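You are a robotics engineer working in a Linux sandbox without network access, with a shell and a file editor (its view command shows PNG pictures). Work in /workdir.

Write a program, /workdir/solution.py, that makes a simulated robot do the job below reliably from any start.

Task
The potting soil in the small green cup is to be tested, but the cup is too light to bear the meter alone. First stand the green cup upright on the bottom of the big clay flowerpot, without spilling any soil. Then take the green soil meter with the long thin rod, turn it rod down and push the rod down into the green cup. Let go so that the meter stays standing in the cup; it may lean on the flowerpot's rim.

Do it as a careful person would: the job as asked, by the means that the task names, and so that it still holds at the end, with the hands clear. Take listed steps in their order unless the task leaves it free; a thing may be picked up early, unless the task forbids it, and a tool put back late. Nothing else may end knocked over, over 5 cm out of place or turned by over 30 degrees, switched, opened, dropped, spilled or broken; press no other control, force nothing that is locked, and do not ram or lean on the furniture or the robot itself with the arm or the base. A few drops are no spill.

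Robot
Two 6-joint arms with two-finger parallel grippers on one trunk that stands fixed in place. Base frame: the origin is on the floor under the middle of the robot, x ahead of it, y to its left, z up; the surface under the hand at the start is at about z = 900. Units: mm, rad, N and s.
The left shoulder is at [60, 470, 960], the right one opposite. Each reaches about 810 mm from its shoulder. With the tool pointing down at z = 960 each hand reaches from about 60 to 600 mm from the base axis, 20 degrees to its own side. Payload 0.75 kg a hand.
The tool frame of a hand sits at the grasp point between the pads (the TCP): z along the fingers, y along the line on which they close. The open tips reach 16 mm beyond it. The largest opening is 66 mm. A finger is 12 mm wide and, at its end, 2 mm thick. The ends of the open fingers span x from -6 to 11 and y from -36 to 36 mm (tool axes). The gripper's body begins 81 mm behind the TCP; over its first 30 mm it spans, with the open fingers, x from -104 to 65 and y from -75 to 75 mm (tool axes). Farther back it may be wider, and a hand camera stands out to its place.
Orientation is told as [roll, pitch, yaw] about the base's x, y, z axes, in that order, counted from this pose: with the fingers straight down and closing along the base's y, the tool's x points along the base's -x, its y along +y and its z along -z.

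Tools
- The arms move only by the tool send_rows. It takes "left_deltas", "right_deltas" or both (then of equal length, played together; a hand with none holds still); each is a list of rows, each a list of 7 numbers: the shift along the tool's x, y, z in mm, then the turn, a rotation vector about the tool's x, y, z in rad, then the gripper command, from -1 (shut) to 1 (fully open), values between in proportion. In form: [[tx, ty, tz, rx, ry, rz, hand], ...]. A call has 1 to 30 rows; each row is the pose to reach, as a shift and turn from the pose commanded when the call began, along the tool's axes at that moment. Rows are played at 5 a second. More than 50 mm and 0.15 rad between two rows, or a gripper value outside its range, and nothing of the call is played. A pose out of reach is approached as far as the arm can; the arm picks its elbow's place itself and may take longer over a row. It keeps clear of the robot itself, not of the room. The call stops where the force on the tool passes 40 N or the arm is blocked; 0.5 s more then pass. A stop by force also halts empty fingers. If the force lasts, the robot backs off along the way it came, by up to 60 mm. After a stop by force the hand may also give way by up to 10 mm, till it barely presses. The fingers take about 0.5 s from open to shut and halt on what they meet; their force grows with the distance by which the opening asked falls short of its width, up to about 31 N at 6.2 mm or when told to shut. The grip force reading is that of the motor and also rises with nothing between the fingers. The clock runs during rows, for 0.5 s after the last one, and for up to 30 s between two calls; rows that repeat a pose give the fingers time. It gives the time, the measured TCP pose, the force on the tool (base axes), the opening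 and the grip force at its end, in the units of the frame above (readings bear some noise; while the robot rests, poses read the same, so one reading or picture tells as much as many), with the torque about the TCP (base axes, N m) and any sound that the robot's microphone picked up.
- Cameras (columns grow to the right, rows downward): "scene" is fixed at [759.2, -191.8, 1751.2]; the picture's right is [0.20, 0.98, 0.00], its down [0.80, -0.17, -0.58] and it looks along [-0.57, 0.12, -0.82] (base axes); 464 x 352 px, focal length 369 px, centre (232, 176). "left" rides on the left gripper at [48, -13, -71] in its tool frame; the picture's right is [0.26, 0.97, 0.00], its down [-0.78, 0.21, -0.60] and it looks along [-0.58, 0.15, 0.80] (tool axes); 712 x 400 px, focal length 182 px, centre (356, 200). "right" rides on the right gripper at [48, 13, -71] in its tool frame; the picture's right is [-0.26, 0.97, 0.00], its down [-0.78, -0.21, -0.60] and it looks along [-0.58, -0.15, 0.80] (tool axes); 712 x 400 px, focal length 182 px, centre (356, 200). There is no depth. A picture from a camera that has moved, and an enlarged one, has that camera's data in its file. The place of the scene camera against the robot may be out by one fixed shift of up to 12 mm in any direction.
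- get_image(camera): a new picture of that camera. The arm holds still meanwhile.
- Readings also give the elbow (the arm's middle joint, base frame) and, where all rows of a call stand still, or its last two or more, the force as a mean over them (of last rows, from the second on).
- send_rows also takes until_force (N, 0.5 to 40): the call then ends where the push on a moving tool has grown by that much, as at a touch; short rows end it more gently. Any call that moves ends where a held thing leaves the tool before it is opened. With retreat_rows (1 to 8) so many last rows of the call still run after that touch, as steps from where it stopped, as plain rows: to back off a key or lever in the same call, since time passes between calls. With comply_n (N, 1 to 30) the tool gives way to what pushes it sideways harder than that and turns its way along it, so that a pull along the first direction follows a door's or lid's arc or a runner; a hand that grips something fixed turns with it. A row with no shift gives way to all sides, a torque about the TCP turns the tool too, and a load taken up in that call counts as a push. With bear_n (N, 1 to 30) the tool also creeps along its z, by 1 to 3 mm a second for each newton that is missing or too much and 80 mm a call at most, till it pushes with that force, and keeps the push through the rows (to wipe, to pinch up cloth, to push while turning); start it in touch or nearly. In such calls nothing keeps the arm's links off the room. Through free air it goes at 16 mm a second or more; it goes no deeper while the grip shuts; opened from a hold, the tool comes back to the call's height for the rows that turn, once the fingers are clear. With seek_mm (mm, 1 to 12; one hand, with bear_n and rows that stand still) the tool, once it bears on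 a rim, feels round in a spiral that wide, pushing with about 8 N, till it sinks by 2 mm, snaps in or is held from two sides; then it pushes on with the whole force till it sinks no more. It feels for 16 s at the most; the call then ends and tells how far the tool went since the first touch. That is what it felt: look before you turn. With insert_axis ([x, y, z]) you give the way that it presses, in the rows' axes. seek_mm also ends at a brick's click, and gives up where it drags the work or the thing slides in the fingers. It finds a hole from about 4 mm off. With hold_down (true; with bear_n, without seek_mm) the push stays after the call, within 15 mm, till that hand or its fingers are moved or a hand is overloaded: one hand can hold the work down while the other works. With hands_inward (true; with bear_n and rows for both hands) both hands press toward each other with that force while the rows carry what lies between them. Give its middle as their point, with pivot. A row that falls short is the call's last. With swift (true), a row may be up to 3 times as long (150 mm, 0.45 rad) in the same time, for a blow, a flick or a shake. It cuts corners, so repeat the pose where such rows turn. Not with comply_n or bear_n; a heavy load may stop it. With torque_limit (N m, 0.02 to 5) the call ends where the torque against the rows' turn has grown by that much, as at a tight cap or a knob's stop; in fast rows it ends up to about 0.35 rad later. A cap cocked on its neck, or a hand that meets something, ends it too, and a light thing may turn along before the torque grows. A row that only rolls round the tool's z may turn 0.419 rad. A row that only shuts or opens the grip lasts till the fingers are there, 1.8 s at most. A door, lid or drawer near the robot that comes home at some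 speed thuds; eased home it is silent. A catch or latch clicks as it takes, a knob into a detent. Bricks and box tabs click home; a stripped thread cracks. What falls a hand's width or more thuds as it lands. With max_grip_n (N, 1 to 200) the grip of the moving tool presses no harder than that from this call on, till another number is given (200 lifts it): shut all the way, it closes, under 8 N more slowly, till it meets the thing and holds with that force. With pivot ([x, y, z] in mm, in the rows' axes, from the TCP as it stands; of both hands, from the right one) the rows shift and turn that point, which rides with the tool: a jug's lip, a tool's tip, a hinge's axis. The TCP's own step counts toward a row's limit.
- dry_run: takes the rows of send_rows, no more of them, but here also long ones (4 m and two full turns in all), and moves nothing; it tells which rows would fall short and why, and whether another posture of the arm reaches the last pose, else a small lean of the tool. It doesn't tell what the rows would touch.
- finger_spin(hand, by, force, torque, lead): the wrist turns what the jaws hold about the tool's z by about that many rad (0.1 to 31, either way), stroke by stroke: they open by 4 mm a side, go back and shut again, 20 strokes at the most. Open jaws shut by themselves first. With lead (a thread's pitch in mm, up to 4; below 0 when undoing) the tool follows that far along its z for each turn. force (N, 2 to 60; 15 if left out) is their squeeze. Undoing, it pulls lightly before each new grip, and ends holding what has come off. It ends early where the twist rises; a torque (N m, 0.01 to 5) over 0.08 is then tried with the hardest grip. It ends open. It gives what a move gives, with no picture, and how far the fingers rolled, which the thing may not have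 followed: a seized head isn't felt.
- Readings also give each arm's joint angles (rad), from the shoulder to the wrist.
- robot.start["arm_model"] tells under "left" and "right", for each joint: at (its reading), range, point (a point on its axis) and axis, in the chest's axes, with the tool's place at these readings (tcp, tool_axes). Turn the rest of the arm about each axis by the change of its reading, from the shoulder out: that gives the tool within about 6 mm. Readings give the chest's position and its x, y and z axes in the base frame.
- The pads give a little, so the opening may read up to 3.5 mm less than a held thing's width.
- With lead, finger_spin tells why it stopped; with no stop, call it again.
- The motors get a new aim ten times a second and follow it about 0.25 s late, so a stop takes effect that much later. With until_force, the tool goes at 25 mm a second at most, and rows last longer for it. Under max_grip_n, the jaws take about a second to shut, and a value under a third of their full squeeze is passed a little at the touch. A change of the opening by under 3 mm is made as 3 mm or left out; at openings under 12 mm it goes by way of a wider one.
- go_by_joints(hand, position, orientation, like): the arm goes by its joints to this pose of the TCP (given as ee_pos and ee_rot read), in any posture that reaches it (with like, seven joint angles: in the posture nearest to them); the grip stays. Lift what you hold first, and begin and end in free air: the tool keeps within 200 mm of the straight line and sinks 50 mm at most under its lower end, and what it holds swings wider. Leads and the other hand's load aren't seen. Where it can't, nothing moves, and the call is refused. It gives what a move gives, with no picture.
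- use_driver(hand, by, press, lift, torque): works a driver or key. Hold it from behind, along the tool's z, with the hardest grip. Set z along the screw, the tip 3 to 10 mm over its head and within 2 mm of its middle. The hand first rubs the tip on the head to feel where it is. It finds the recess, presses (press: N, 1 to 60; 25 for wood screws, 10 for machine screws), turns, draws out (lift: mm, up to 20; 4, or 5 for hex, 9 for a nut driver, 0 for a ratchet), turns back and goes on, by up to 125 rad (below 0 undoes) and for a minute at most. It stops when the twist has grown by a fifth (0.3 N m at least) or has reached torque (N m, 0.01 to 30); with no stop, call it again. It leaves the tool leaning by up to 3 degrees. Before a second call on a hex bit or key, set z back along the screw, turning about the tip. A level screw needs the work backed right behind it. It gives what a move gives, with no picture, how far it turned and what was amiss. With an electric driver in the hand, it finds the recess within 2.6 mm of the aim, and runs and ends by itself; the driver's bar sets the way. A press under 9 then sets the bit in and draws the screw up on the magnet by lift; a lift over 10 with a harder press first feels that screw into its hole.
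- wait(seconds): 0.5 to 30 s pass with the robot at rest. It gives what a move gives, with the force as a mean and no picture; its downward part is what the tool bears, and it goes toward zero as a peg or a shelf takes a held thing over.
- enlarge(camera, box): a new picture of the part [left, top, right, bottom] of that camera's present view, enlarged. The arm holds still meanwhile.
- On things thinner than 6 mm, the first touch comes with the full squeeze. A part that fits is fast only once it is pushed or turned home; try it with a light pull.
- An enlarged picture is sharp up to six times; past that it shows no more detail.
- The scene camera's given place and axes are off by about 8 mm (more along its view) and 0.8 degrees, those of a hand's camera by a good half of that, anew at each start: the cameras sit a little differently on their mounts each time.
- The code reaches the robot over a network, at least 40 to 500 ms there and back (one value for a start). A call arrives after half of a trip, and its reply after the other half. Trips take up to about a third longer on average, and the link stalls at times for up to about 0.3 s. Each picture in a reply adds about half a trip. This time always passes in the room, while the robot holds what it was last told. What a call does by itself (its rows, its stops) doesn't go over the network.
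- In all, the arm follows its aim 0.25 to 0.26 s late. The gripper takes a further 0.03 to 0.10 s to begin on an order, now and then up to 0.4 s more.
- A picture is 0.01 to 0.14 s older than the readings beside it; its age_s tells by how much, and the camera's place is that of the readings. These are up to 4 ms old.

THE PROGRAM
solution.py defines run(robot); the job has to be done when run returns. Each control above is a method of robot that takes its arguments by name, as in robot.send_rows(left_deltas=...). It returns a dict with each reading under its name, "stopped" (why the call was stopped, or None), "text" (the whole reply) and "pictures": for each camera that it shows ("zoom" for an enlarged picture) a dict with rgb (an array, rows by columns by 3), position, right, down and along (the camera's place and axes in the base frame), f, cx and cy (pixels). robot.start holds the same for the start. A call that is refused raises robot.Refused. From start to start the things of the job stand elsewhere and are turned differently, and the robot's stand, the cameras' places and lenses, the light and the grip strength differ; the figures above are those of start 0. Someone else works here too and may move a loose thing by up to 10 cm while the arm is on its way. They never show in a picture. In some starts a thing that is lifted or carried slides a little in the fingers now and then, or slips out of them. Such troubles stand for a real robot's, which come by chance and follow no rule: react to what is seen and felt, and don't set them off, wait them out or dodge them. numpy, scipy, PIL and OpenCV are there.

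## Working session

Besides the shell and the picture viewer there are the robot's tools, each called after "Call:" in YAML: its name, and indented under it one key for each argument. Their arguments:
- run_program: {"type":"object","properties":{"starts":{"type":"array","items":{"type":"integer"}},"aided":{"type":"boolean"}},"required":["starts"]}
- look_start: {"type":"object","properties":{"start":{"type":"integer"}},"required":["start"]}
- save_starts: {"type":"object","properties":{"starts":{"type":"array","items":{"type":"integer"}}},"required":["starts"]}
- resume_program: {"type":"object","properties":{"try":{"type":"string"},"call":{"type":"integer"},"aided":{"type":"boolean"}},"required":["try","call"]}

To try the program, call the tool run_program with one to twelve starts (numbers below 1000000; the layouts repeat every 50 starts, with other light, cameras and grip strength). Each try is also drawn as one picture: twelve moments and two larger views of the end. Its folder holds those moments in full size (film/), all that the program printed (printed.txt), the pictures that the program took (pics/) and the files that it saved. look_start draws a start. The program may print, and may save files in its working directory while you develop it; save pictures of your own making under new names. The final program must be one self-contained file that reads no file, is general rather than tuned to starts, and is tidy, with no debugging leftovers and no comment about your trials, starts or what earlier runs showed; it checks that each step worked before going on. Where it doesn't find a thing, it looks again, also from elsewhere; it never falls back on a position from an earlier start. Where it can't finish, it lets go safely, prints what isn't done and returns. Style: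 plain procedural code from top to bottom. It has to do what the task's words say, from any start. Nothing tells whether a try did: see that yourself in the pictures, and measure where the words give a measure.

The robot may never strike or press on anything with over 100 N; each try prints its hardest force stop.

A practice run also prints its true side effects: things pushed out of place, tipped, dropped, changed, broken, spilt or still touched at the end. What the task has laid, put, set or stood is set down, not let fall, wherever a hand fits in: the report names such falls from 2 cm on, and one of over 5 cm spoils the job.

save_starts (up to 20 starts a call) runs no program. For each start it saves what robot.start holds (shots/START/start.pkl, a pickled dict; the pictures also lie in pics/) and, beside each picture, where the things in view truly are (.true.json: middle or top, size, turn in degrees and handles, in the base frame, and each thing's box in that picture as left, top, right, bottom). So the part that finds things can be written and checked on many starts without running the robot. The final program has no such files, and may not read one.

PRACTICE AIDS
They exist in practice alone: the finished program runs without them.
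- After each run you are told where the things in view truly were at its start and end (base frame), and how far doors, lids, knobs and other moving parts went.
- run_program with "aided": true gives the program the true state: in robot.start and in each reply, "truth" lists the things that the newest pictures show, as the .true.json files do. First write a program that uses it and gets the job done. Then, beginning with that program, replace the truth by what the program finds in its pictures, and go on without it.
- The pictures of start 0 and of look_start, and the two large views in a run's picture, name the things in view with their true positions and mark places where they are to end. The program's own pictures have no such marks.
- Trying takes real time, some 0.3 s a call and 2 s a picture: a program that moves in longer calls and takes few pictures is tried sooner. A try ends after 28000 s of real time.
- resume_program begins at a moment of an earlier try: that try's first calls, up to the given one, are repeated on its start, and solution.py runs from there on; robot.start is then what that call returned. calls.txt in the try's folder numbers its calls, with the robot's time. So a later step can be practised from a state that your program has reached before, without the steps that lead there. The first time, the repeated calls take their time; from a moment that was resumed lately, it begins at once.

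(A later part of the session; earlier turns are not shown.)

View /workdir/dev/m40.png

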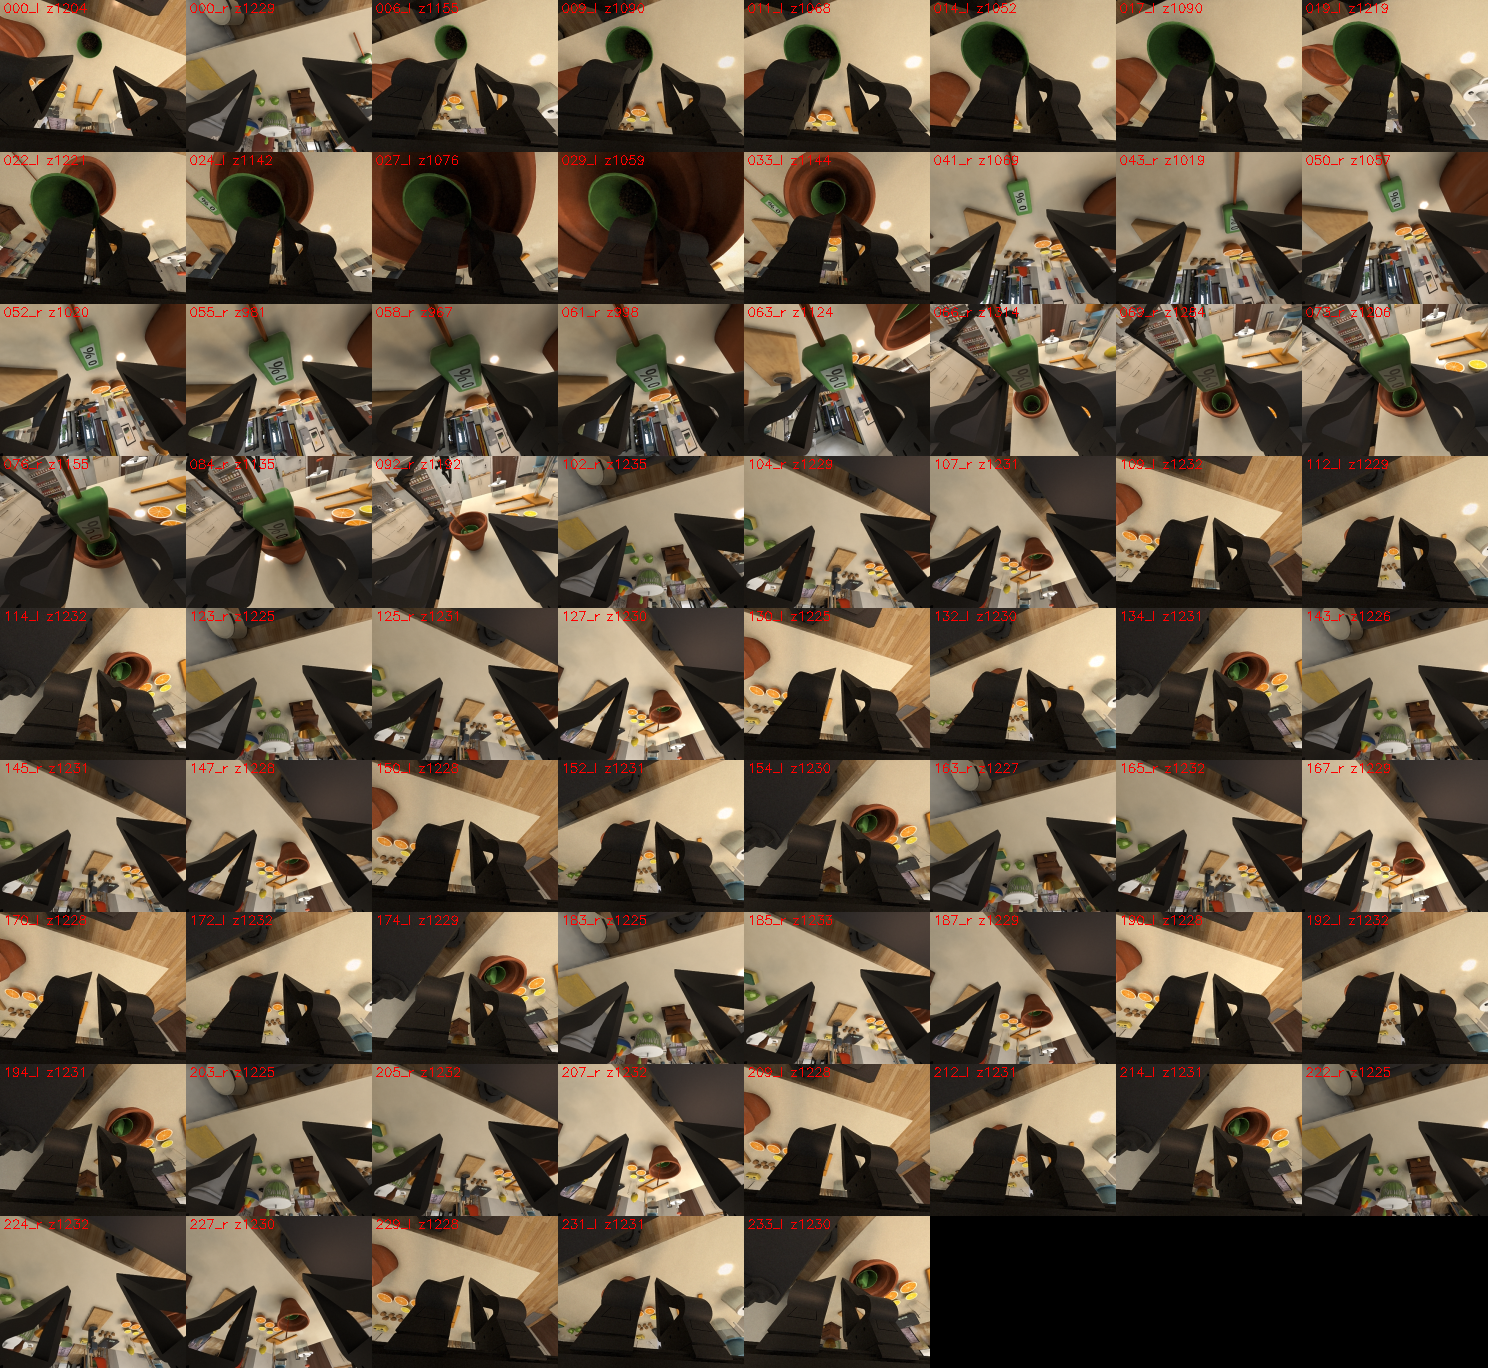

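View /workdir/runs/028_start723/film.png

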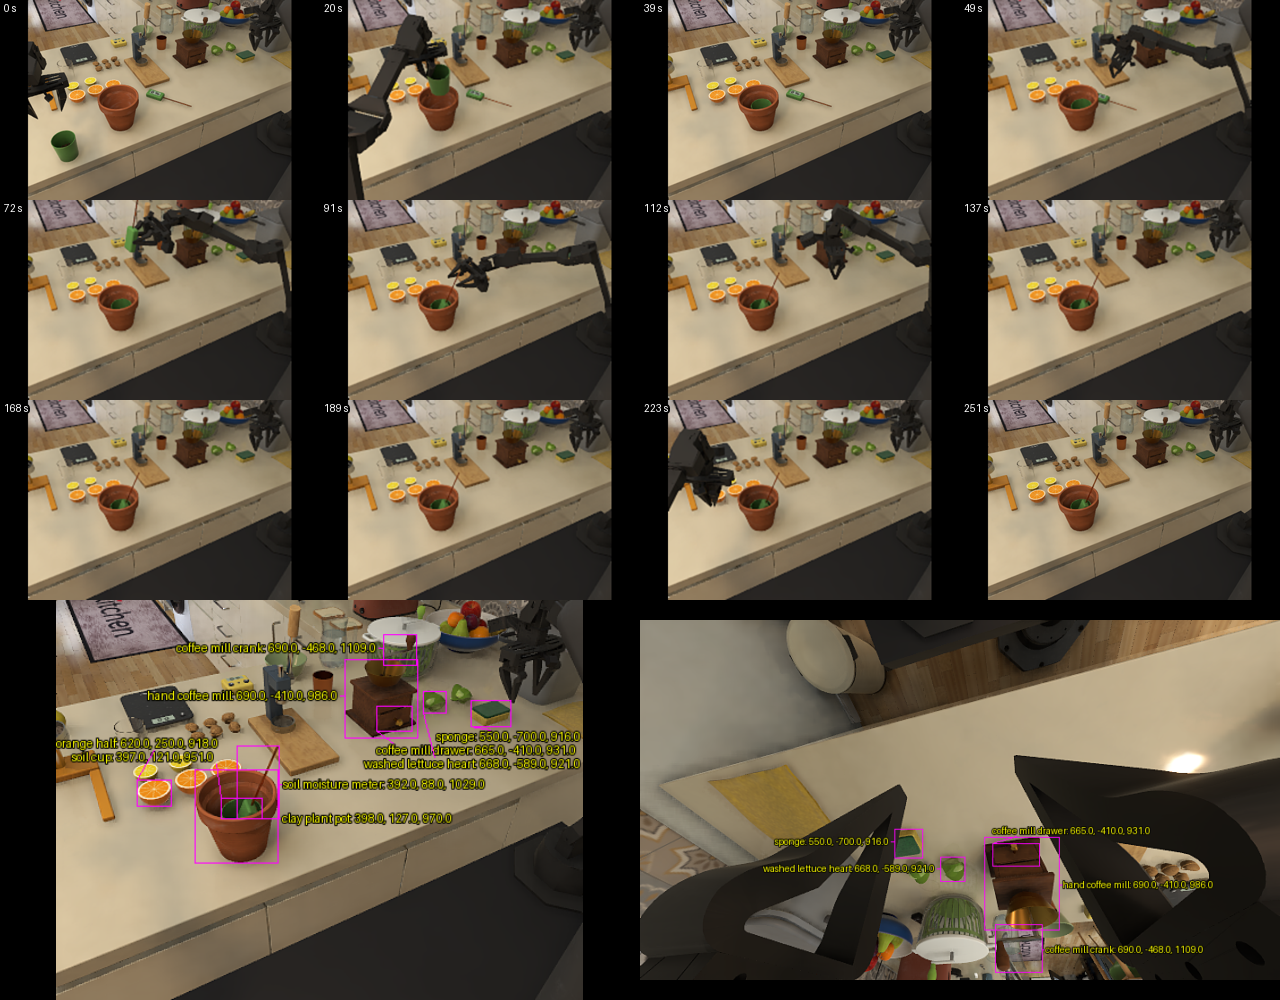

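View /workdir/dev/m.png

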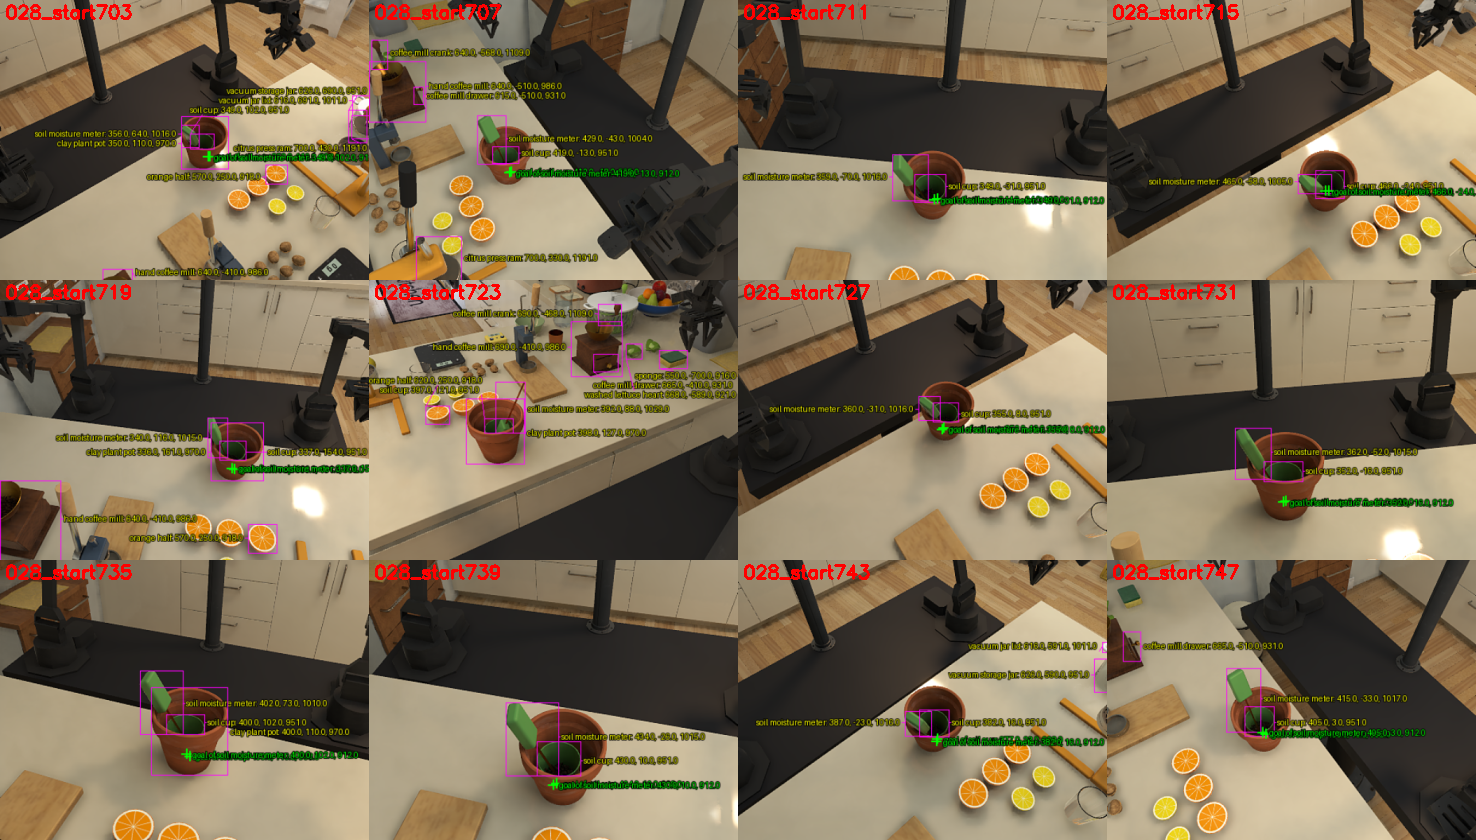

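```bash
cd /workdir && cat src/a_head.py src/b_see.py
```

```text
"""Stand the cup of soil in the flowerpot, then stand the soil meter in the cup.

Lengths are in mm, poses are 4 x 4 matrices. Every picture is used to fit the outlines of the known shapes.
The fits feed one running estimate of where the things are and how far the hands and the cameras lie off
their readings. The moves are planned against that estimate and checked in new pictures.
"""
import cv2
import numpy as np
from scipy.optimize import least_squares
from scipy.spatial.transform import Rotation

HANDS = ("left", "right")
OTHER_HAND = {"left": "right", "right": "left"}
TABLE_Z = 900.0
WORK_AREA = ((190, 610), (-470, 520))
FREE_X = (-80.0, 605.0)
EDGE_BERTH = 100.0
FULL_OPENING, CUP_RELEASE = 66.0, 10.0
PICK_OPENING = {"cup": 30.0, "meter": FULL_OPENING}
FIRM_DEPTH = {"cup": 9.0, "meter": 4.0}
LEEWAYS = (0, 0, 0, 0, 0, 6, 6, 6, 6)  # one for each attempt at a step: how much tighter a way into the pot may be
UP = np.array([0.0, 0.0, 1.0])
TOOL_DOWN = np.diag([-1.0, 1.0, -1.0])

# Pot and cup have their origin in the middle of their foot. The meter has it in the middle of its housing,
# with x toward the rod's tip and z out of the display.
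POT_HEIGHT, POT_FLOOR, POT_BORE = 140.0, 8.0, 69.5
CUP_HEIGHT, CUP_FLOOR, CUP_FOOT, CUP_RIM = 87.0, 4.0, 32.6, 39.0
WALLS = {"pot": (([8, 104, 112, 140], [45, 62, 67, POT_BORE]), ([0, 104, 107, 140], [50, 69, 76, 77.5])),
         "cup": (([0, CUP_HEIGHT], [CUP_FOOT - 3, CUP_RIM - 3]), ([0, CUP_HEIGHT], [CUP_FOOT, CUP_RIM]))}
HOUSING = np.array([40.0, 22.0, 11.0])
ROD_TIP = 180.0


# ---------------------------------------------------------------- geometry

def unit(v):
    return np.asarray(v, float) / (np.linalg.norm(v) + 1e-12)


def heading(degrees):
    return np.array([np.cos(np.radians(degrees)), np.sin(np.radians(degrees)), 0.0])


def bearing(v):
    return np.degrees(np.arctan2(v[1], v[0]))


def turn(axis, degrees):
    return cv2.Rodrigues(unit(axis) * np.radians(degrees))[0]


def rotation_vector(matrix):
    return Rotation.from_matrix(matrix).as_rotvec()


def angle_between(a, b):
    return np.degrees(np.arccos(np.clip(unit(a) @ unit(b), -1, 1)))


def pose_of(position=(0, 0, 0), axes=np.eye(3)):
    pose = np.eye(4)
    pose[:3, :3], pose[:3, 3] = axes, position
    return pose


def inverse(pose):
    return pose_of(-pose[:3, :3].T @ pose[:3, 3], pose[:3, :3].T)


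def carry(pose, points):
    return np.asarray(points, float) @ pose[:3, :3].T + pose[:3, 3]


def shifted(pose, by):
    return pose_of(pose[:3, 3] + by, pose[:3, :3])


def backed(pose, by):
    return shifted(pose, -by * pose[:3, 2])


def nudged(pose, change):
    """The pose shifted by change[:3] and turned about its own origin by the rotation vector change[3:]."""
    return pose_of(pose[:3, 3] + change[:3], cv2.Rodrigues(np.array(change[3:], float))[0] @ pose[:3, :3])


def difference(start, end):
    return np.r_[end[:3, 3] - start[:3, 3], rotation_vector(end[:3, :3] @ start[:3, :3].T)]


def apart(a, b):
    """Distance and angle in degrees between two poses."""
    change = difference(a, b)
    return np.linalg.norm(change[:3]), np.degrees(np.linalg.norm(change[3:]))


# ---------------------------------------------------------------- shapes

def rings(profile, count=48):
    a = np.linspace(0, 2 * np.pi, count, endpoint=False)
    return np.vstack([np.c_[r * np.cos(a), r * np.sin(a), np.full(count, z)] for r, z in profile])


def grid(xs, ys, zs):
    return np.array([[x, y, z] for x in xs for y in ys for z in zs], float)


def rounded_box(half, radius):
    ball = rings([(radius * np.cos(a), radius * np.sin(a)) for a in np.radians(np.arange(-90, 91, 18))], 20)
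    return np.vstack([ball[(ball * corner >= -1e-6).all(1)] + corner * (half - radius)
                      for corner in grid((-1, 1), (-1, 1), (-1, 1))])


def slab(*sections):
    """Points along the edges of a body given by cross-sections (x from, x to, y from, y to, z)."""
    corners = np.array([[(x0, y0, z), (x1, y0, z), (x1, y1, z), (x0, y1, z)] for x0, x1, y0, y1, z in sections], float)
    starts, ends = np.vstack([*corners, *corners[:-1]]), np.vstack([*np.roll(corners, 1, 1), *corners[1:]])
    return np.vstack([np.linspace(a, b, 2 + int(np.linalg.norm(b - a) / 9))[:-1] for a, b in zip(starts, ends)])


def both(finger, opening):
    return [(finger + [0, opening / 2, 0]) * [1, side, 1] for side in (1, -1)]


def hand_points(opening):
    return np.vstack([*both(FINGER, opening), HAND_BODY])


PADS = np.array([4.0, 0.0, 10.0])
FINGER_END = np.vstack([grid((-0.7, 9.1), (0, 1.5), [16]), grid((-16.4, 14), [4.1], [-30]),
                        grid((-15, 18.7), [20.6], [-30])])
FINGER = slab((-2, 9, 0, 2, 16), (-18, 19, 4, 21, -30), (-28, 29, 7, 26, -52), (-20, 21, 7, 27, -62),
              (-20, 21, 7, 27, -75))
HAND_BODY = np.vstack([slab((-22, 22, -77, 77, -75), (-30, 30, -77, 77, -104)),
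                       slab((42, 65, -24, 24, -71), (20, 65, -24, 24, -95)),
                       slab((-108, -62, -25, 25, -98), (-118, -35, -25, 25, -145)),
                       slab((-42, 25, -32, 32, -88), (-35, 35, -35, 35, -235))])

# A thing's outline is the union of the convex hulls of its parts; its filling is used to search for it.
PARTS = {"pot": [rings([(48.5, 0), (50, 2), (69.5, 106.7)]),
                 rings([(74, 106.7), (76, 109.7), (77.5, 137.4), (77, POT_HEIGHT)])],
         "cup": [rings([(CUP_FOOT, 0), (CUP_RIM, CUP_HEIGHT)]), rings([(CUP_RIM, CUP_HEIGHT)])],
         "meter": [rounded_box(HOUSING, 6.0)]}
FILLING = {"pot": rings([(44, 6), (52, 45), (60, 85), (71, 132), (35, 132)], 12),
           "cup": rings([(28, 4), (31, 42), (34, 82), (15, 82)], 10),
           "meter": grid(np.linspace(-35, 35, 6), (-18, 18), (-3, 9))}
ROD = grid(np.linspace(HOUSING[0] + 8, ROD_TIP, 20), [0], [0])
SURFACE = {"cup": rings(np.linspace((CUP_FOOT, 0), (CUP_RIM, CUP_HEIGHT), 9), 20),
           "meter": np.vstack([slab((-40, 40, -22, 22, -11), (-40, 40, -22, 22, 11)), ROD])}
TIP_FRAME = pose_of((ROD_TIP, 0, 0), turn((0, 1, 0), -90))
POT_MOUTH = rings([(POT_BORE, POT_HEIGHT)])
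COLOUR = {"pot": "clay", "cup": "green", "meter": "green"}
REST_HEIGHT = {"pot": 0.0, "cup": 0.0, "meter": HOUSING[2]}


# ---------------------------------------------------------------- the estimate

BLOCKS = ("scene", "left", "right", "left camera", "right camera", "pot", "cup", "meter")


def block(name):
    return slice(6 * BLOCKS.index(name), 6 * BLOCKS.index(name) + 6)


def variances(mm, degrees):
    return np.diag(np.r_[np.broadcast_to(mm, 3), np.radians(np.broadcast_to(degrees, 3))] ** 2)


def loosen(w, name, mm, degrees):
    w["cov"][block(name), block(name)] += variances(mm, degrees)


def reset(w, name, pose, mm, degrees):
    w["poses"][name] = pose
    w["cov"][block(name), :] = w["cov"][:, block(name)] = 0
    loosen(w, name, mm, degrees)


def read_pose(w, hand):
    axes = Rotation.from_euler("xyz", w["readings"][hand + "_ee_rot"]).as_matrix() @ TOOL_DOWN
    return pose_of(w["readings"][hand + "_ee_pos"], axes)


def hand_pose(w, hand, poses=None):
    """Where the hand truly is: its reading plus its estimated error."""
    error, read = (poses or w["poses"])[hand], w["read"][hand]
    return pose_of(read[:3, 3] + error[:3, 3], error[:3, :3] @ read[:3, :3])


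def thing_pose(w, name, poses=None):
    """A held thing is kept in the frame of its hand, any other in the base frame."""
    pose, hand = (poses or w["poses"])[name], w["holder"].get(name)
    return hand_pose(w, hand, poses) @ pose if hand else pose


def camera_pose(w, camera, poses=None):
    poses = poses or w["poses"]
    return poses["scene"] if camera == "scene" else hand_pose(w, camera, poses) @ poses[camera + " camera"]


def take_readings(w, reply):
    """Keep the newest readings. A hand's error changes with its posture, so a move makes it less certain."""
    w["readings"].update({key: value for key, value in reply.items() if key.startswith(HANDS)})
    for hand in HANDS:
        read = read_pose(w, hand)
        mm, degrees = apart(w["read"].get(hand, read), read)
        loosen(w, hand, np.sqrt(0.03 * mm + 0.1 * degrees), np.sqrt(0.002 * mm + 0.02 * degrees))
        w["read"][hand] = read
    return reply


def new_world(robot):
    """The estimate before anything is found. All functions pass it along as w."""
    w = {"robot": robot, "readings": {}, "read": {}, "poses": {}, "cov": np.zeros((6 * len(BLOCKS),) * 2),
         "holder": {}, "seen": set(), "light": {}, "opening": dict.fromkeys(HANDS, FULL_OPENING)}
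    take_readings(w, robot.start)
    for camera, picture in robot.start["pictures"].items():
        told = pose_of(picture["position"], np.c_[picture["right"], picture["down"], picture["along"]])
        told[:3, :3] = Rotation.from_matrix(told[:3, :3]).as_matrix()
        w["light"][camera] = table_colour(picture["rgb"])
        if camera == "scene":
            reset(w, "scene", told, 10, 0.7)
        else:
            reset(w, camera, np.eye(4), 5, 2.5)
            reset(w, camera + " camera", inverse(w["read"][camera]) @ told, 5, 0.4)
    for name in PARTS:
        reset(w, name, pose_of(), 1000, 90)
    return w


# ---------------------------------------------------------------- pictures

def chroma(rgb):
    smooth = cv2.GaussianBlur(rgb.astype(np.float32), (0, 0), 0.8) + 4
    return smooth, np.log(smooth[..., 1] / smooth[..., 0]), np.log(smooth[..., 1] / smooth[..., 2])


def table_colour(rgb):
    """Colour cast and brightness of the pale worktop, against which all colours are judged."""
    smooth, over_red, over_blue = chroma(rgb)
    bright = smooth[..., 1] > 0.65 * np.percentile(smooth[..., 1], 90)
    pale = bright & (smooth.max(2) < 252) & (abs(over_red + 0.07) < 0.15) & (abs(over_blue - 0.18) < 0.18)
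    pale = pale if pale.sum() > 500 else bright
    return np.median(over_red[pale]), np.median(over_blue[pale]), np.percentile(smooth[..., 1][bright], 60)


def make_view(w, camera, picture):
    """A picture with its colour masks."""
    smooth, over_red, over_blue = chroma(picture["rgb"])
    red_cast, blue_cast, brightness = w["light"][camera]
    over_red, over_blue = over_red - red_cast, over_blue - blue_cast
    red, green, blue = np.moveaxis(smooth, 2, 0)
    view = {"camera": camera, "rgb": picture["rgb"], "f": picture["f"], "centre": (picture["cx"], picture["cy"]),
            "green": (over_red > 0.05) & (over_blue > 0.08) & (over_red + over_blue / 2 > 0.2) & (green > blue + 6),
            "clay": (over_red < -0.34) & (over_blue > 0.05) & (over_blue < 0.85) & (red > green + 14),
            "pale": (abs(over_red) < 0.11) & (abs(over_blue) < 0.22) & (green > 0.4 * brightness)}
    view["dark"] = (smooth.max(2) < 0.52 * brightness) & ~view["green"] & (over_red > -0.25)
    around = cv2.morphologyEx(blue, cv2.MORPH_CLOSE, np.ones((15, 15), np.uint8))
    view["rod"] = (blue < 0.75 * around) & (over_red < -0.12)
    view["fingers"] = np.zeros_like(view["dark"])
    if camera != "scene":
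        fingers = both(FINGER, w["readings"][camera + "_grip_width"])
        shape = drawn(view, [carry(inverse(w["poses"][camera + " camera"]), finger) for finger in fingers])
        view["fingers"] = grown(shape, 15) & ~view["green"] & ~view["pale"] & (over_red > -0.34)
    return view


def project(view, points):
    """Pixel places of points given in the camera's frame."""
    return view["f"] * points[..., :2] / np.maximum(points[..., 2:], 5.0) + view["centre"]


def drawn(view, parts):
    """The mask that convex parts, given in the camera's frame, cover."""
    mask = np.zeros(view["rgb"].shape[:2], np.uint8)
    for part in parts:
        pixels = np.clip(project(view, part) - 0.5, -9000, 9000)
        cv2.fillConvexPoly(mask, cv2.convexHull(np.round(pixels).astype(np.int32)), 1)
    return mask > 0


def grown(mask, size):
    return cv2.dilate(mask.astype(np.uint8), np.ones((size, size), np.uint8)) > 0


def in_view(w, view, name, parts, poses=None):
    """Parts of a thing in the camera's frame."""
    seen_from = inverse(camera_pose(w, view["camera"], poses)) @ thing_pose(w, name, poses)
    return [carry(seen_from, part) for part in parts]


def sample(image, pixels, outside=0):
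    at = np.floor(pixels).astype(int)
    inside = (at >= 0).all(-1) & (at < image.shape[1::-1]).all(-1)
    return np.where(inside, image[at[..., 1] * inside, at[..., 0] * inside], outside)


def share(w, view, mask, points):
    """The share of some points of the room that show within a mask."""
    return sample(mask, project(view, carry(inverse(camera_pose(w, view["camera"])), points))).mean()


def near_edge(w, view):
    """How far ahead the pale worktop begins."""
    xs = np.arange(140, 340, 4)
    pale = np.array([share(w, view, view["pale"], grid([x], range(-500, 600, 10), [TABLE_Z])) for x in xs])
    steps = pale[4:] - pale[:-4]
    return int(xs[3 + np.argmax(steps > 0.6 * steps.max())])


def edge_points(view, colour, hiding):
    """Sub-pixel border points of a colour and their normals, without those that border on a hiding colour."""
    mask = cv2.morphologyEx(view[colour].astype(np.uint8), cv2.MORPH_OPEN, np.ones((3, 3), np.uint8))
    borders = [b for b in cv2.findContours(mask, cv2.RETR_EXTERNAL, cv2.CHAIN_APPROX_NONE)[0] if len(b) > 20]
    at = np.vstack([b[:, 0] for b in borders] + [np.zeros((0, 2), int)])
    at = at[(at > 3).all(1) & (at < np.array(mask.shape[::-1]) - 4).all(1)]
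    if not len(at):
        return np.zeros((0, 2)), np.zeros((0, 2))
    filled = cv2.drawContours(np.zeros(mask.shape, np.float32), borders, -1, 1, -1)
    down, right = np.gradient(cv2.GaussianBlur(filled, (0, 0), 2.0))
    normals = -np.c_[right[at[:, 1], at[:, 0]], down[at[:, 1], at[:, 0]]]
    normals /= np.linalg.norm(normals, axis=1, keepdims=True) + 1e-9
    steps = np.arange(-2.5, 3.6, 0.5)
    across = (at[:, None] + steps[:, None] * normals[:, None]).astype(np.float32)
    colours = cv2.remap(view["rgb"].astype(np.float32), across[..., 0], across[..., 1], cv2.INTER_LINEAR)
    contrast = colours[:, :1] - colours[:, -1:]
    inside = np.clip(((colours - colours[:, -1:]) * contrast).sum(2) / ((contrast ** 2).sum(2) + 1e-6), 0, 1)
    points = at + 0.5 + (steps[0] + 0.5 * (inside.sum(1) - 0.5))[:, None] * normals
    keep = np.linalg.norm(contrast[:, 0], axis=1) > 15
    for other in hiding:
        keep &= sample(view[other], points + 4 * normals) == 0
    return points[keep], normals[keep]


def outline_distance(view, parts, points, inner=False):
    """How far pixels lie outside the outline of some convex parts, the outline's normal there, and the blend of
    the parts' corners that makes the outline there. With inner, a part's outline also counts within another part."""
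    each, pixels, first = np.arange(len(points)), project(view, np.vstack(parts)), 0
    distances, normals, blends = [], [], np.zeros((len(parts), len(points), len(pixels)))
    for part, blend in zip(parts, blends):
        hull = first + cv2.convexHull(pixels[first:first + len(part)].astype(np.float32), returnPoints=False)[:, 0]
        corners, first = pixels[hull], first + len(part)
        sides = np.roll(corners, -1, 0) - corners
        lengths = np.linalg.norm(sides, axis=1) + 1e-9
        outward = sides[:, ::-1] * [1, -1] / lengths[:, None]
        beyond = points @ outward.T - (corners * outward).sum(1)
        side = beyond.argmax(1)
        along = np.clip(((points - corners[side]) * sides[side]).sum(1) / lengths[side] ** 2, 0, 1)
        blend[each, hull[side]], blend[each, np.roll(hull, -1)[side]] = 1 - along, along
        distances.append(beyond[each, side])
        normals.append(outward[side])
    nearest = np.argmin(np.abs(distances) if inner else distances, 0)
    return np.array(distances)[nearest, each], np.array(normals)[nearest, each], blends[nearest, each]


def fit_outline(w, view, names, parts_at, edges, gate, blur):
    """One iterated Kalman update of the named blocks, which lays an outline on the edge points near it.

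    Nothing is stored: the result holds the new poses and covariance and tells how well they fit.
    """
    prior = np.linalg.inv(w["cov"])
    columns = np.concatenate([np.arange(len(prior))[block(name)] for name in names])
    change, inner = np.zeros(len(prior)), "cup" in names
    pixels = project(view, np.vstack(parts_at(w["poses"])))
    about = ((edges[0] > pixels.min(0) - 2 * gate) & (edges[0] < pixels.max(0) + 2 * gate)).all(1)
    points, normals = edges[0][about], edges[1][about]

    def changed(by, which):
        return {**w["poses"], **{name: nudged(w["poses"][name], by[block(name)]) for name in which}}

    for width in np.r_[np.geomspace(gate, 4 * blur, 9), 4 * blur, 4 * blur]:
        parts = parts_at(changed(change, names))
        gaps, outward, blends = outline_distance(view, parts, points, inner)
        near = np.flatnonzero((abs(gaps) < width) & ((outward * normals).sum(1) > 0.7))
        if len(near) < 15:
            return None
        pixels, slopes = project(view, np.vstack(parts)), np.zeros((len(near), len(prior)))
        for column in columns:
            moved = project(view, np.vstack(parts_at(changed(change + 1e-4 * np.eye(len(prior))[column], names))))
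            slopes[:, column] = (blends[near] @ (pixels - moved) * outward[near]).sum(1) / 1e-4
        noise = max(blur, width / 8) ** 2 * max(1, len(near) / 25)
        weighted = slopes.T / (noise * (1 + (3 * gaps[near] / width) ** 2))
        information = prior + weighted @ slopes
        change = change - np.linalg.solve(information, weighted @ gaps[near] + prior @ change)
    poses, cov = changed(change, BLOCKS), np.linalg.inv(information)
    gaps, outward, _ = outline_distance(view, parts_at(poses), points, inner)
    facing = (outward * normals).sum(1) > 0.7
    hits = np.sum(facing & (abs(gaps) < 2.5 * blur))
    return {"poses": poses, "cov": (cov + cov.T) / 2, "surprise": change @ prior @ change, "hits": hits,
            "agreement": hits / max(1, np.sum(facing & (abs(gaps) < 14 * blur)))}


def calibrate_camera(w, view):
    """Find where a hand's camera truly sits, from the outline of the open fingers."""
    mount = view["camera"] + " camera"
    fingers = both(FINGER_END, w["readings"][view["camera"] + "_grip_width"])
    points, normals = edge_points(view, "dark", [])
    tips = project(view, carry(inverse(w["poses"][mount]), [finger[:4].mean(0) for finger in fingers]))
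    near = np.linalg.norm(points[:, None] - tips, axis=2).min(1) < 0.45 * np.linalg.norm(tips[0] - tips[1])
    fit = fit_outline(w, view, [mount], lambda poses: [carry(inverse(poses[mount]), f) for f in fingers],
                      (points[near], normals[near]), 30, 0.4)
    if fit is None or fit["hits"] < 120 or fit["agreement"] < 0.7:
        return False
    w.update(poses=fit["poses"], cov=fit["cov"])
    return True


def hidden(view, name):
    """The pixels where something else may stand in front of the thing."""
    return view["dark"] | view["green" if name == "pot" else "clay"]


def search(w, view, name):
    """The place on the worktop where the thing would best explain the picture, or None."""
    to_camera = inverse(camera_pose(w, view["camera"]))
    wanted = view[COLOUR[name]].copy()
    if name == "meter" and "cup" in w["seen"]:
        wanted &= ~grown(drawn(view, in_view(w, view, "cup", PARTS["cup"])), 7)
    worth = np.where(wanted, 1.0, np.where(hidden(view, name), 0.0, -0.6))
    places = grid(np.arange(*WORK_AREA[0], 6), np.arange(*WORK_AREA[1], 6), [TABLE_Z + REST_HEIGHT[name]])
    places = places[sample(grown(wanted, 31), project(view, carry(to_camera, places + FILLING[name].mean(0)))) > 0]
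    rod = cv2.GaussianBlur(grown(view["rod"], 5).astype(np.float32), (0, 0), 1.5)
    best, best_score = None, 0.0
    for yaw in range(0, 360, 4) if name == "meter" else [0]:
        axes = turn(UP, yaw)
        inner = carry(to_camera, places[:, None] + FILLING[name] @ axes.T)
        score = (sample(worth, project(view, inner)) / np.maximum(inner[..., 2], 30) ** 2).mean(1)
        if name == "meter":
            score *= 0.2 + sample(rod, project(view, carry(to_camera, places[:, None] + ROD @ axes.T))).mean(1)
        if len(score) and score.max() > best_score:
            best, best_score = pose_of(places[score.argmax()], axes), score.max()
    return best


def fit_thing(w, view, name, gate):
    """Fit a thing near where it is expected. The fit, or None if the picture doesn't bear it out."""
    names = {name, view["camera"], w["holder"].get(name)} - {None}
    scale = view["f"] / max(in_view(w, view, name, PARTS[name])[0][:, 2].mean(), 40)
    points, normals = edge_points(view, COLOUR[name], ["fingers", "green"] if name == "pot" else ["fingers"])
    if name != "pot" and "pot" in w["seen"] and len(points):
        pot = in_view(w, view, "pot", PARTS["pot"] + [POT_MOUTH])
        clear = abs(outline_distance(view, pot, points, True)[0]) > 1 + 2 * scale
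        points, normals = points[clear], normals[clear]
    other, own = {"cup": "meter", "meter": "cup"}.get(name), np.ones_like(view["dark"])
    if other in w["seen"] and in_view(w, view, other, PARTS[other])[0][:, 2].min() > 20:
        own = ~grown(drawn(view, in_view(w, view, other, PARTS[other])), 5)
        points, normals = points[sample(own, points) > 0], normals[sample(own, points) > 0]
    fit = fit_outline(w, view, names, lambda poses: in_view(w, view, name, PARTS[name], poses), (points, normals),
                      max(gate * scale, 4), max(0.4, 0.35 * scale))
    if fit is None:
        return None
    shape = drawn(view, in_view(w, view, name, PARTS[name], fit["poses"]))
    around = grown(shape, 5 + 2 * int(5 * scale)) & ~grown(shape, 3 + 2 * int(1.5 * scale)) & own
    fit["cover"] = np.sum(shape & view[COLOUR[name]]) / max(1, np.sum(shape & ~hidden(view, name)))
    fit["leak"] = np.sum(around & view[COLOUR[name]]) / max(1, np.sum(around))
    sharp = fit["hits"] > max(30, 50 * scale) and fit["agreement"] > 0.6
    return fit if sharp and fit["cover"] > 0.55 and fit["leak"] < 0.22 and fit["surprise"] < 25 else None


def track(w, view, name, gate=20):
    """Update the estimate if the thing shows about where it is expected."""
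    fit = fit_thing(w, view, name, gate) if name in w["seen"] else None
    if fit:
        w.update(poses=fit["poses"], cov=fit["cov"])
    return bool(fit)


def supposing(w):
    """A copy of the estimate to try something on."""
    return {**w, "poses": dict(w["poses"]), "cov": w["cov"].copy(), "holder": dict(w["holder"]), "seen": set(w["seen"])}


def try_at(w, view, name, pose, mm, degrees, gate=14):
    """Adopt a new place for a thing that isn't held if the picture bears it out."""
    trial = supposing(w)
    trial["holder"][name] = None
    trial["seen"].add(name)
    reset(trial, name, pose, mm, degrees)
    if not track(trial, view, name, gate):
        return False
    w.update(trial)
    return True


def locate(w, view, name):
    """Update the estimate of a thing on the worktop, which may have been moved since it was last seen."""
    loosen(w, name, (0.7, 0.7, 0), (0, 0, 0.5 * (name == "meter")))
    if track(w, view, name):
        return True
    place = search(w, view, name)
    return place is not None and try_at(w, view, name, place, (30, 30, 0.3), (0.1, 0.1, 0.1 + 15 * (name == "meter")))


def rod_in_sight(w, view):
    """Whether the rod shows at the end of the housing where it is expected. If not, the estimate is turned round."""
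    if share(w, view, grown(view["rod"], 5), carry(w["poses"]["meter"], ROD)) > 0.4:
        return True
    w["poses"]["meter"] = w["poses"]["meter"] @ pose_of(axes=turn(UP, 180))
    return False


def allow_turn(w, name, about, mm, degrees):
    """Loosen a thing for shifts and for turns about a point, all in the frame in which it is kept."""
    lever = np.eye(6)
    lever[:3, 3:] = np.cross(np.eye(3), w["poses"][name][:3, 3] - about).T
    w["cov"][block(name), block(name)] += lever @ variances(mm, degrees) @ lever.T


def grip_depth(name, pose):
    """How far the pads are within the edges of a thing that has this pose in the hand; below 0 they are off it."""
    pads = carry(inverse(pose), PADS)
    if name == "cup":
        return min(CUP_HEIGHT - pads[2], 22 - 3 * abs(np.hypot(*pads[:2]) - CUP_RIM + 2))
    return min((HOUSING - abs(pads))[:2].min(), HOUSING[2] - pads[2])


def in_fingers(w, view, name):
    """Update where a thing sits in the fingers: as before, slid a little or swung round. False if it isn't there."""
    best, most = None, 0
    for mm, degrees, gate, weight in ((0.3, 0.3, 2, 1.0), ((4, 0.5, 4), (1, 3, 1), 15, 0.85),
                                      ((8, 1, 8), (3, 20, 3), 30, 0.75)):
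        trial = supposing(w)
        allow_turn(trial, name, PADS, mm, degrees)
        fit = fit_thing(trial, view, name, gate)
        if fit and grip_depth(name, fit["poses"][name]) > -7 and weight * fit["hits"] > most:
            best, most = fit, weight * fit["hits"]
    if best:
        w.update(poses=best["poses"], cov=best["cov"])
    return bool(best)
```

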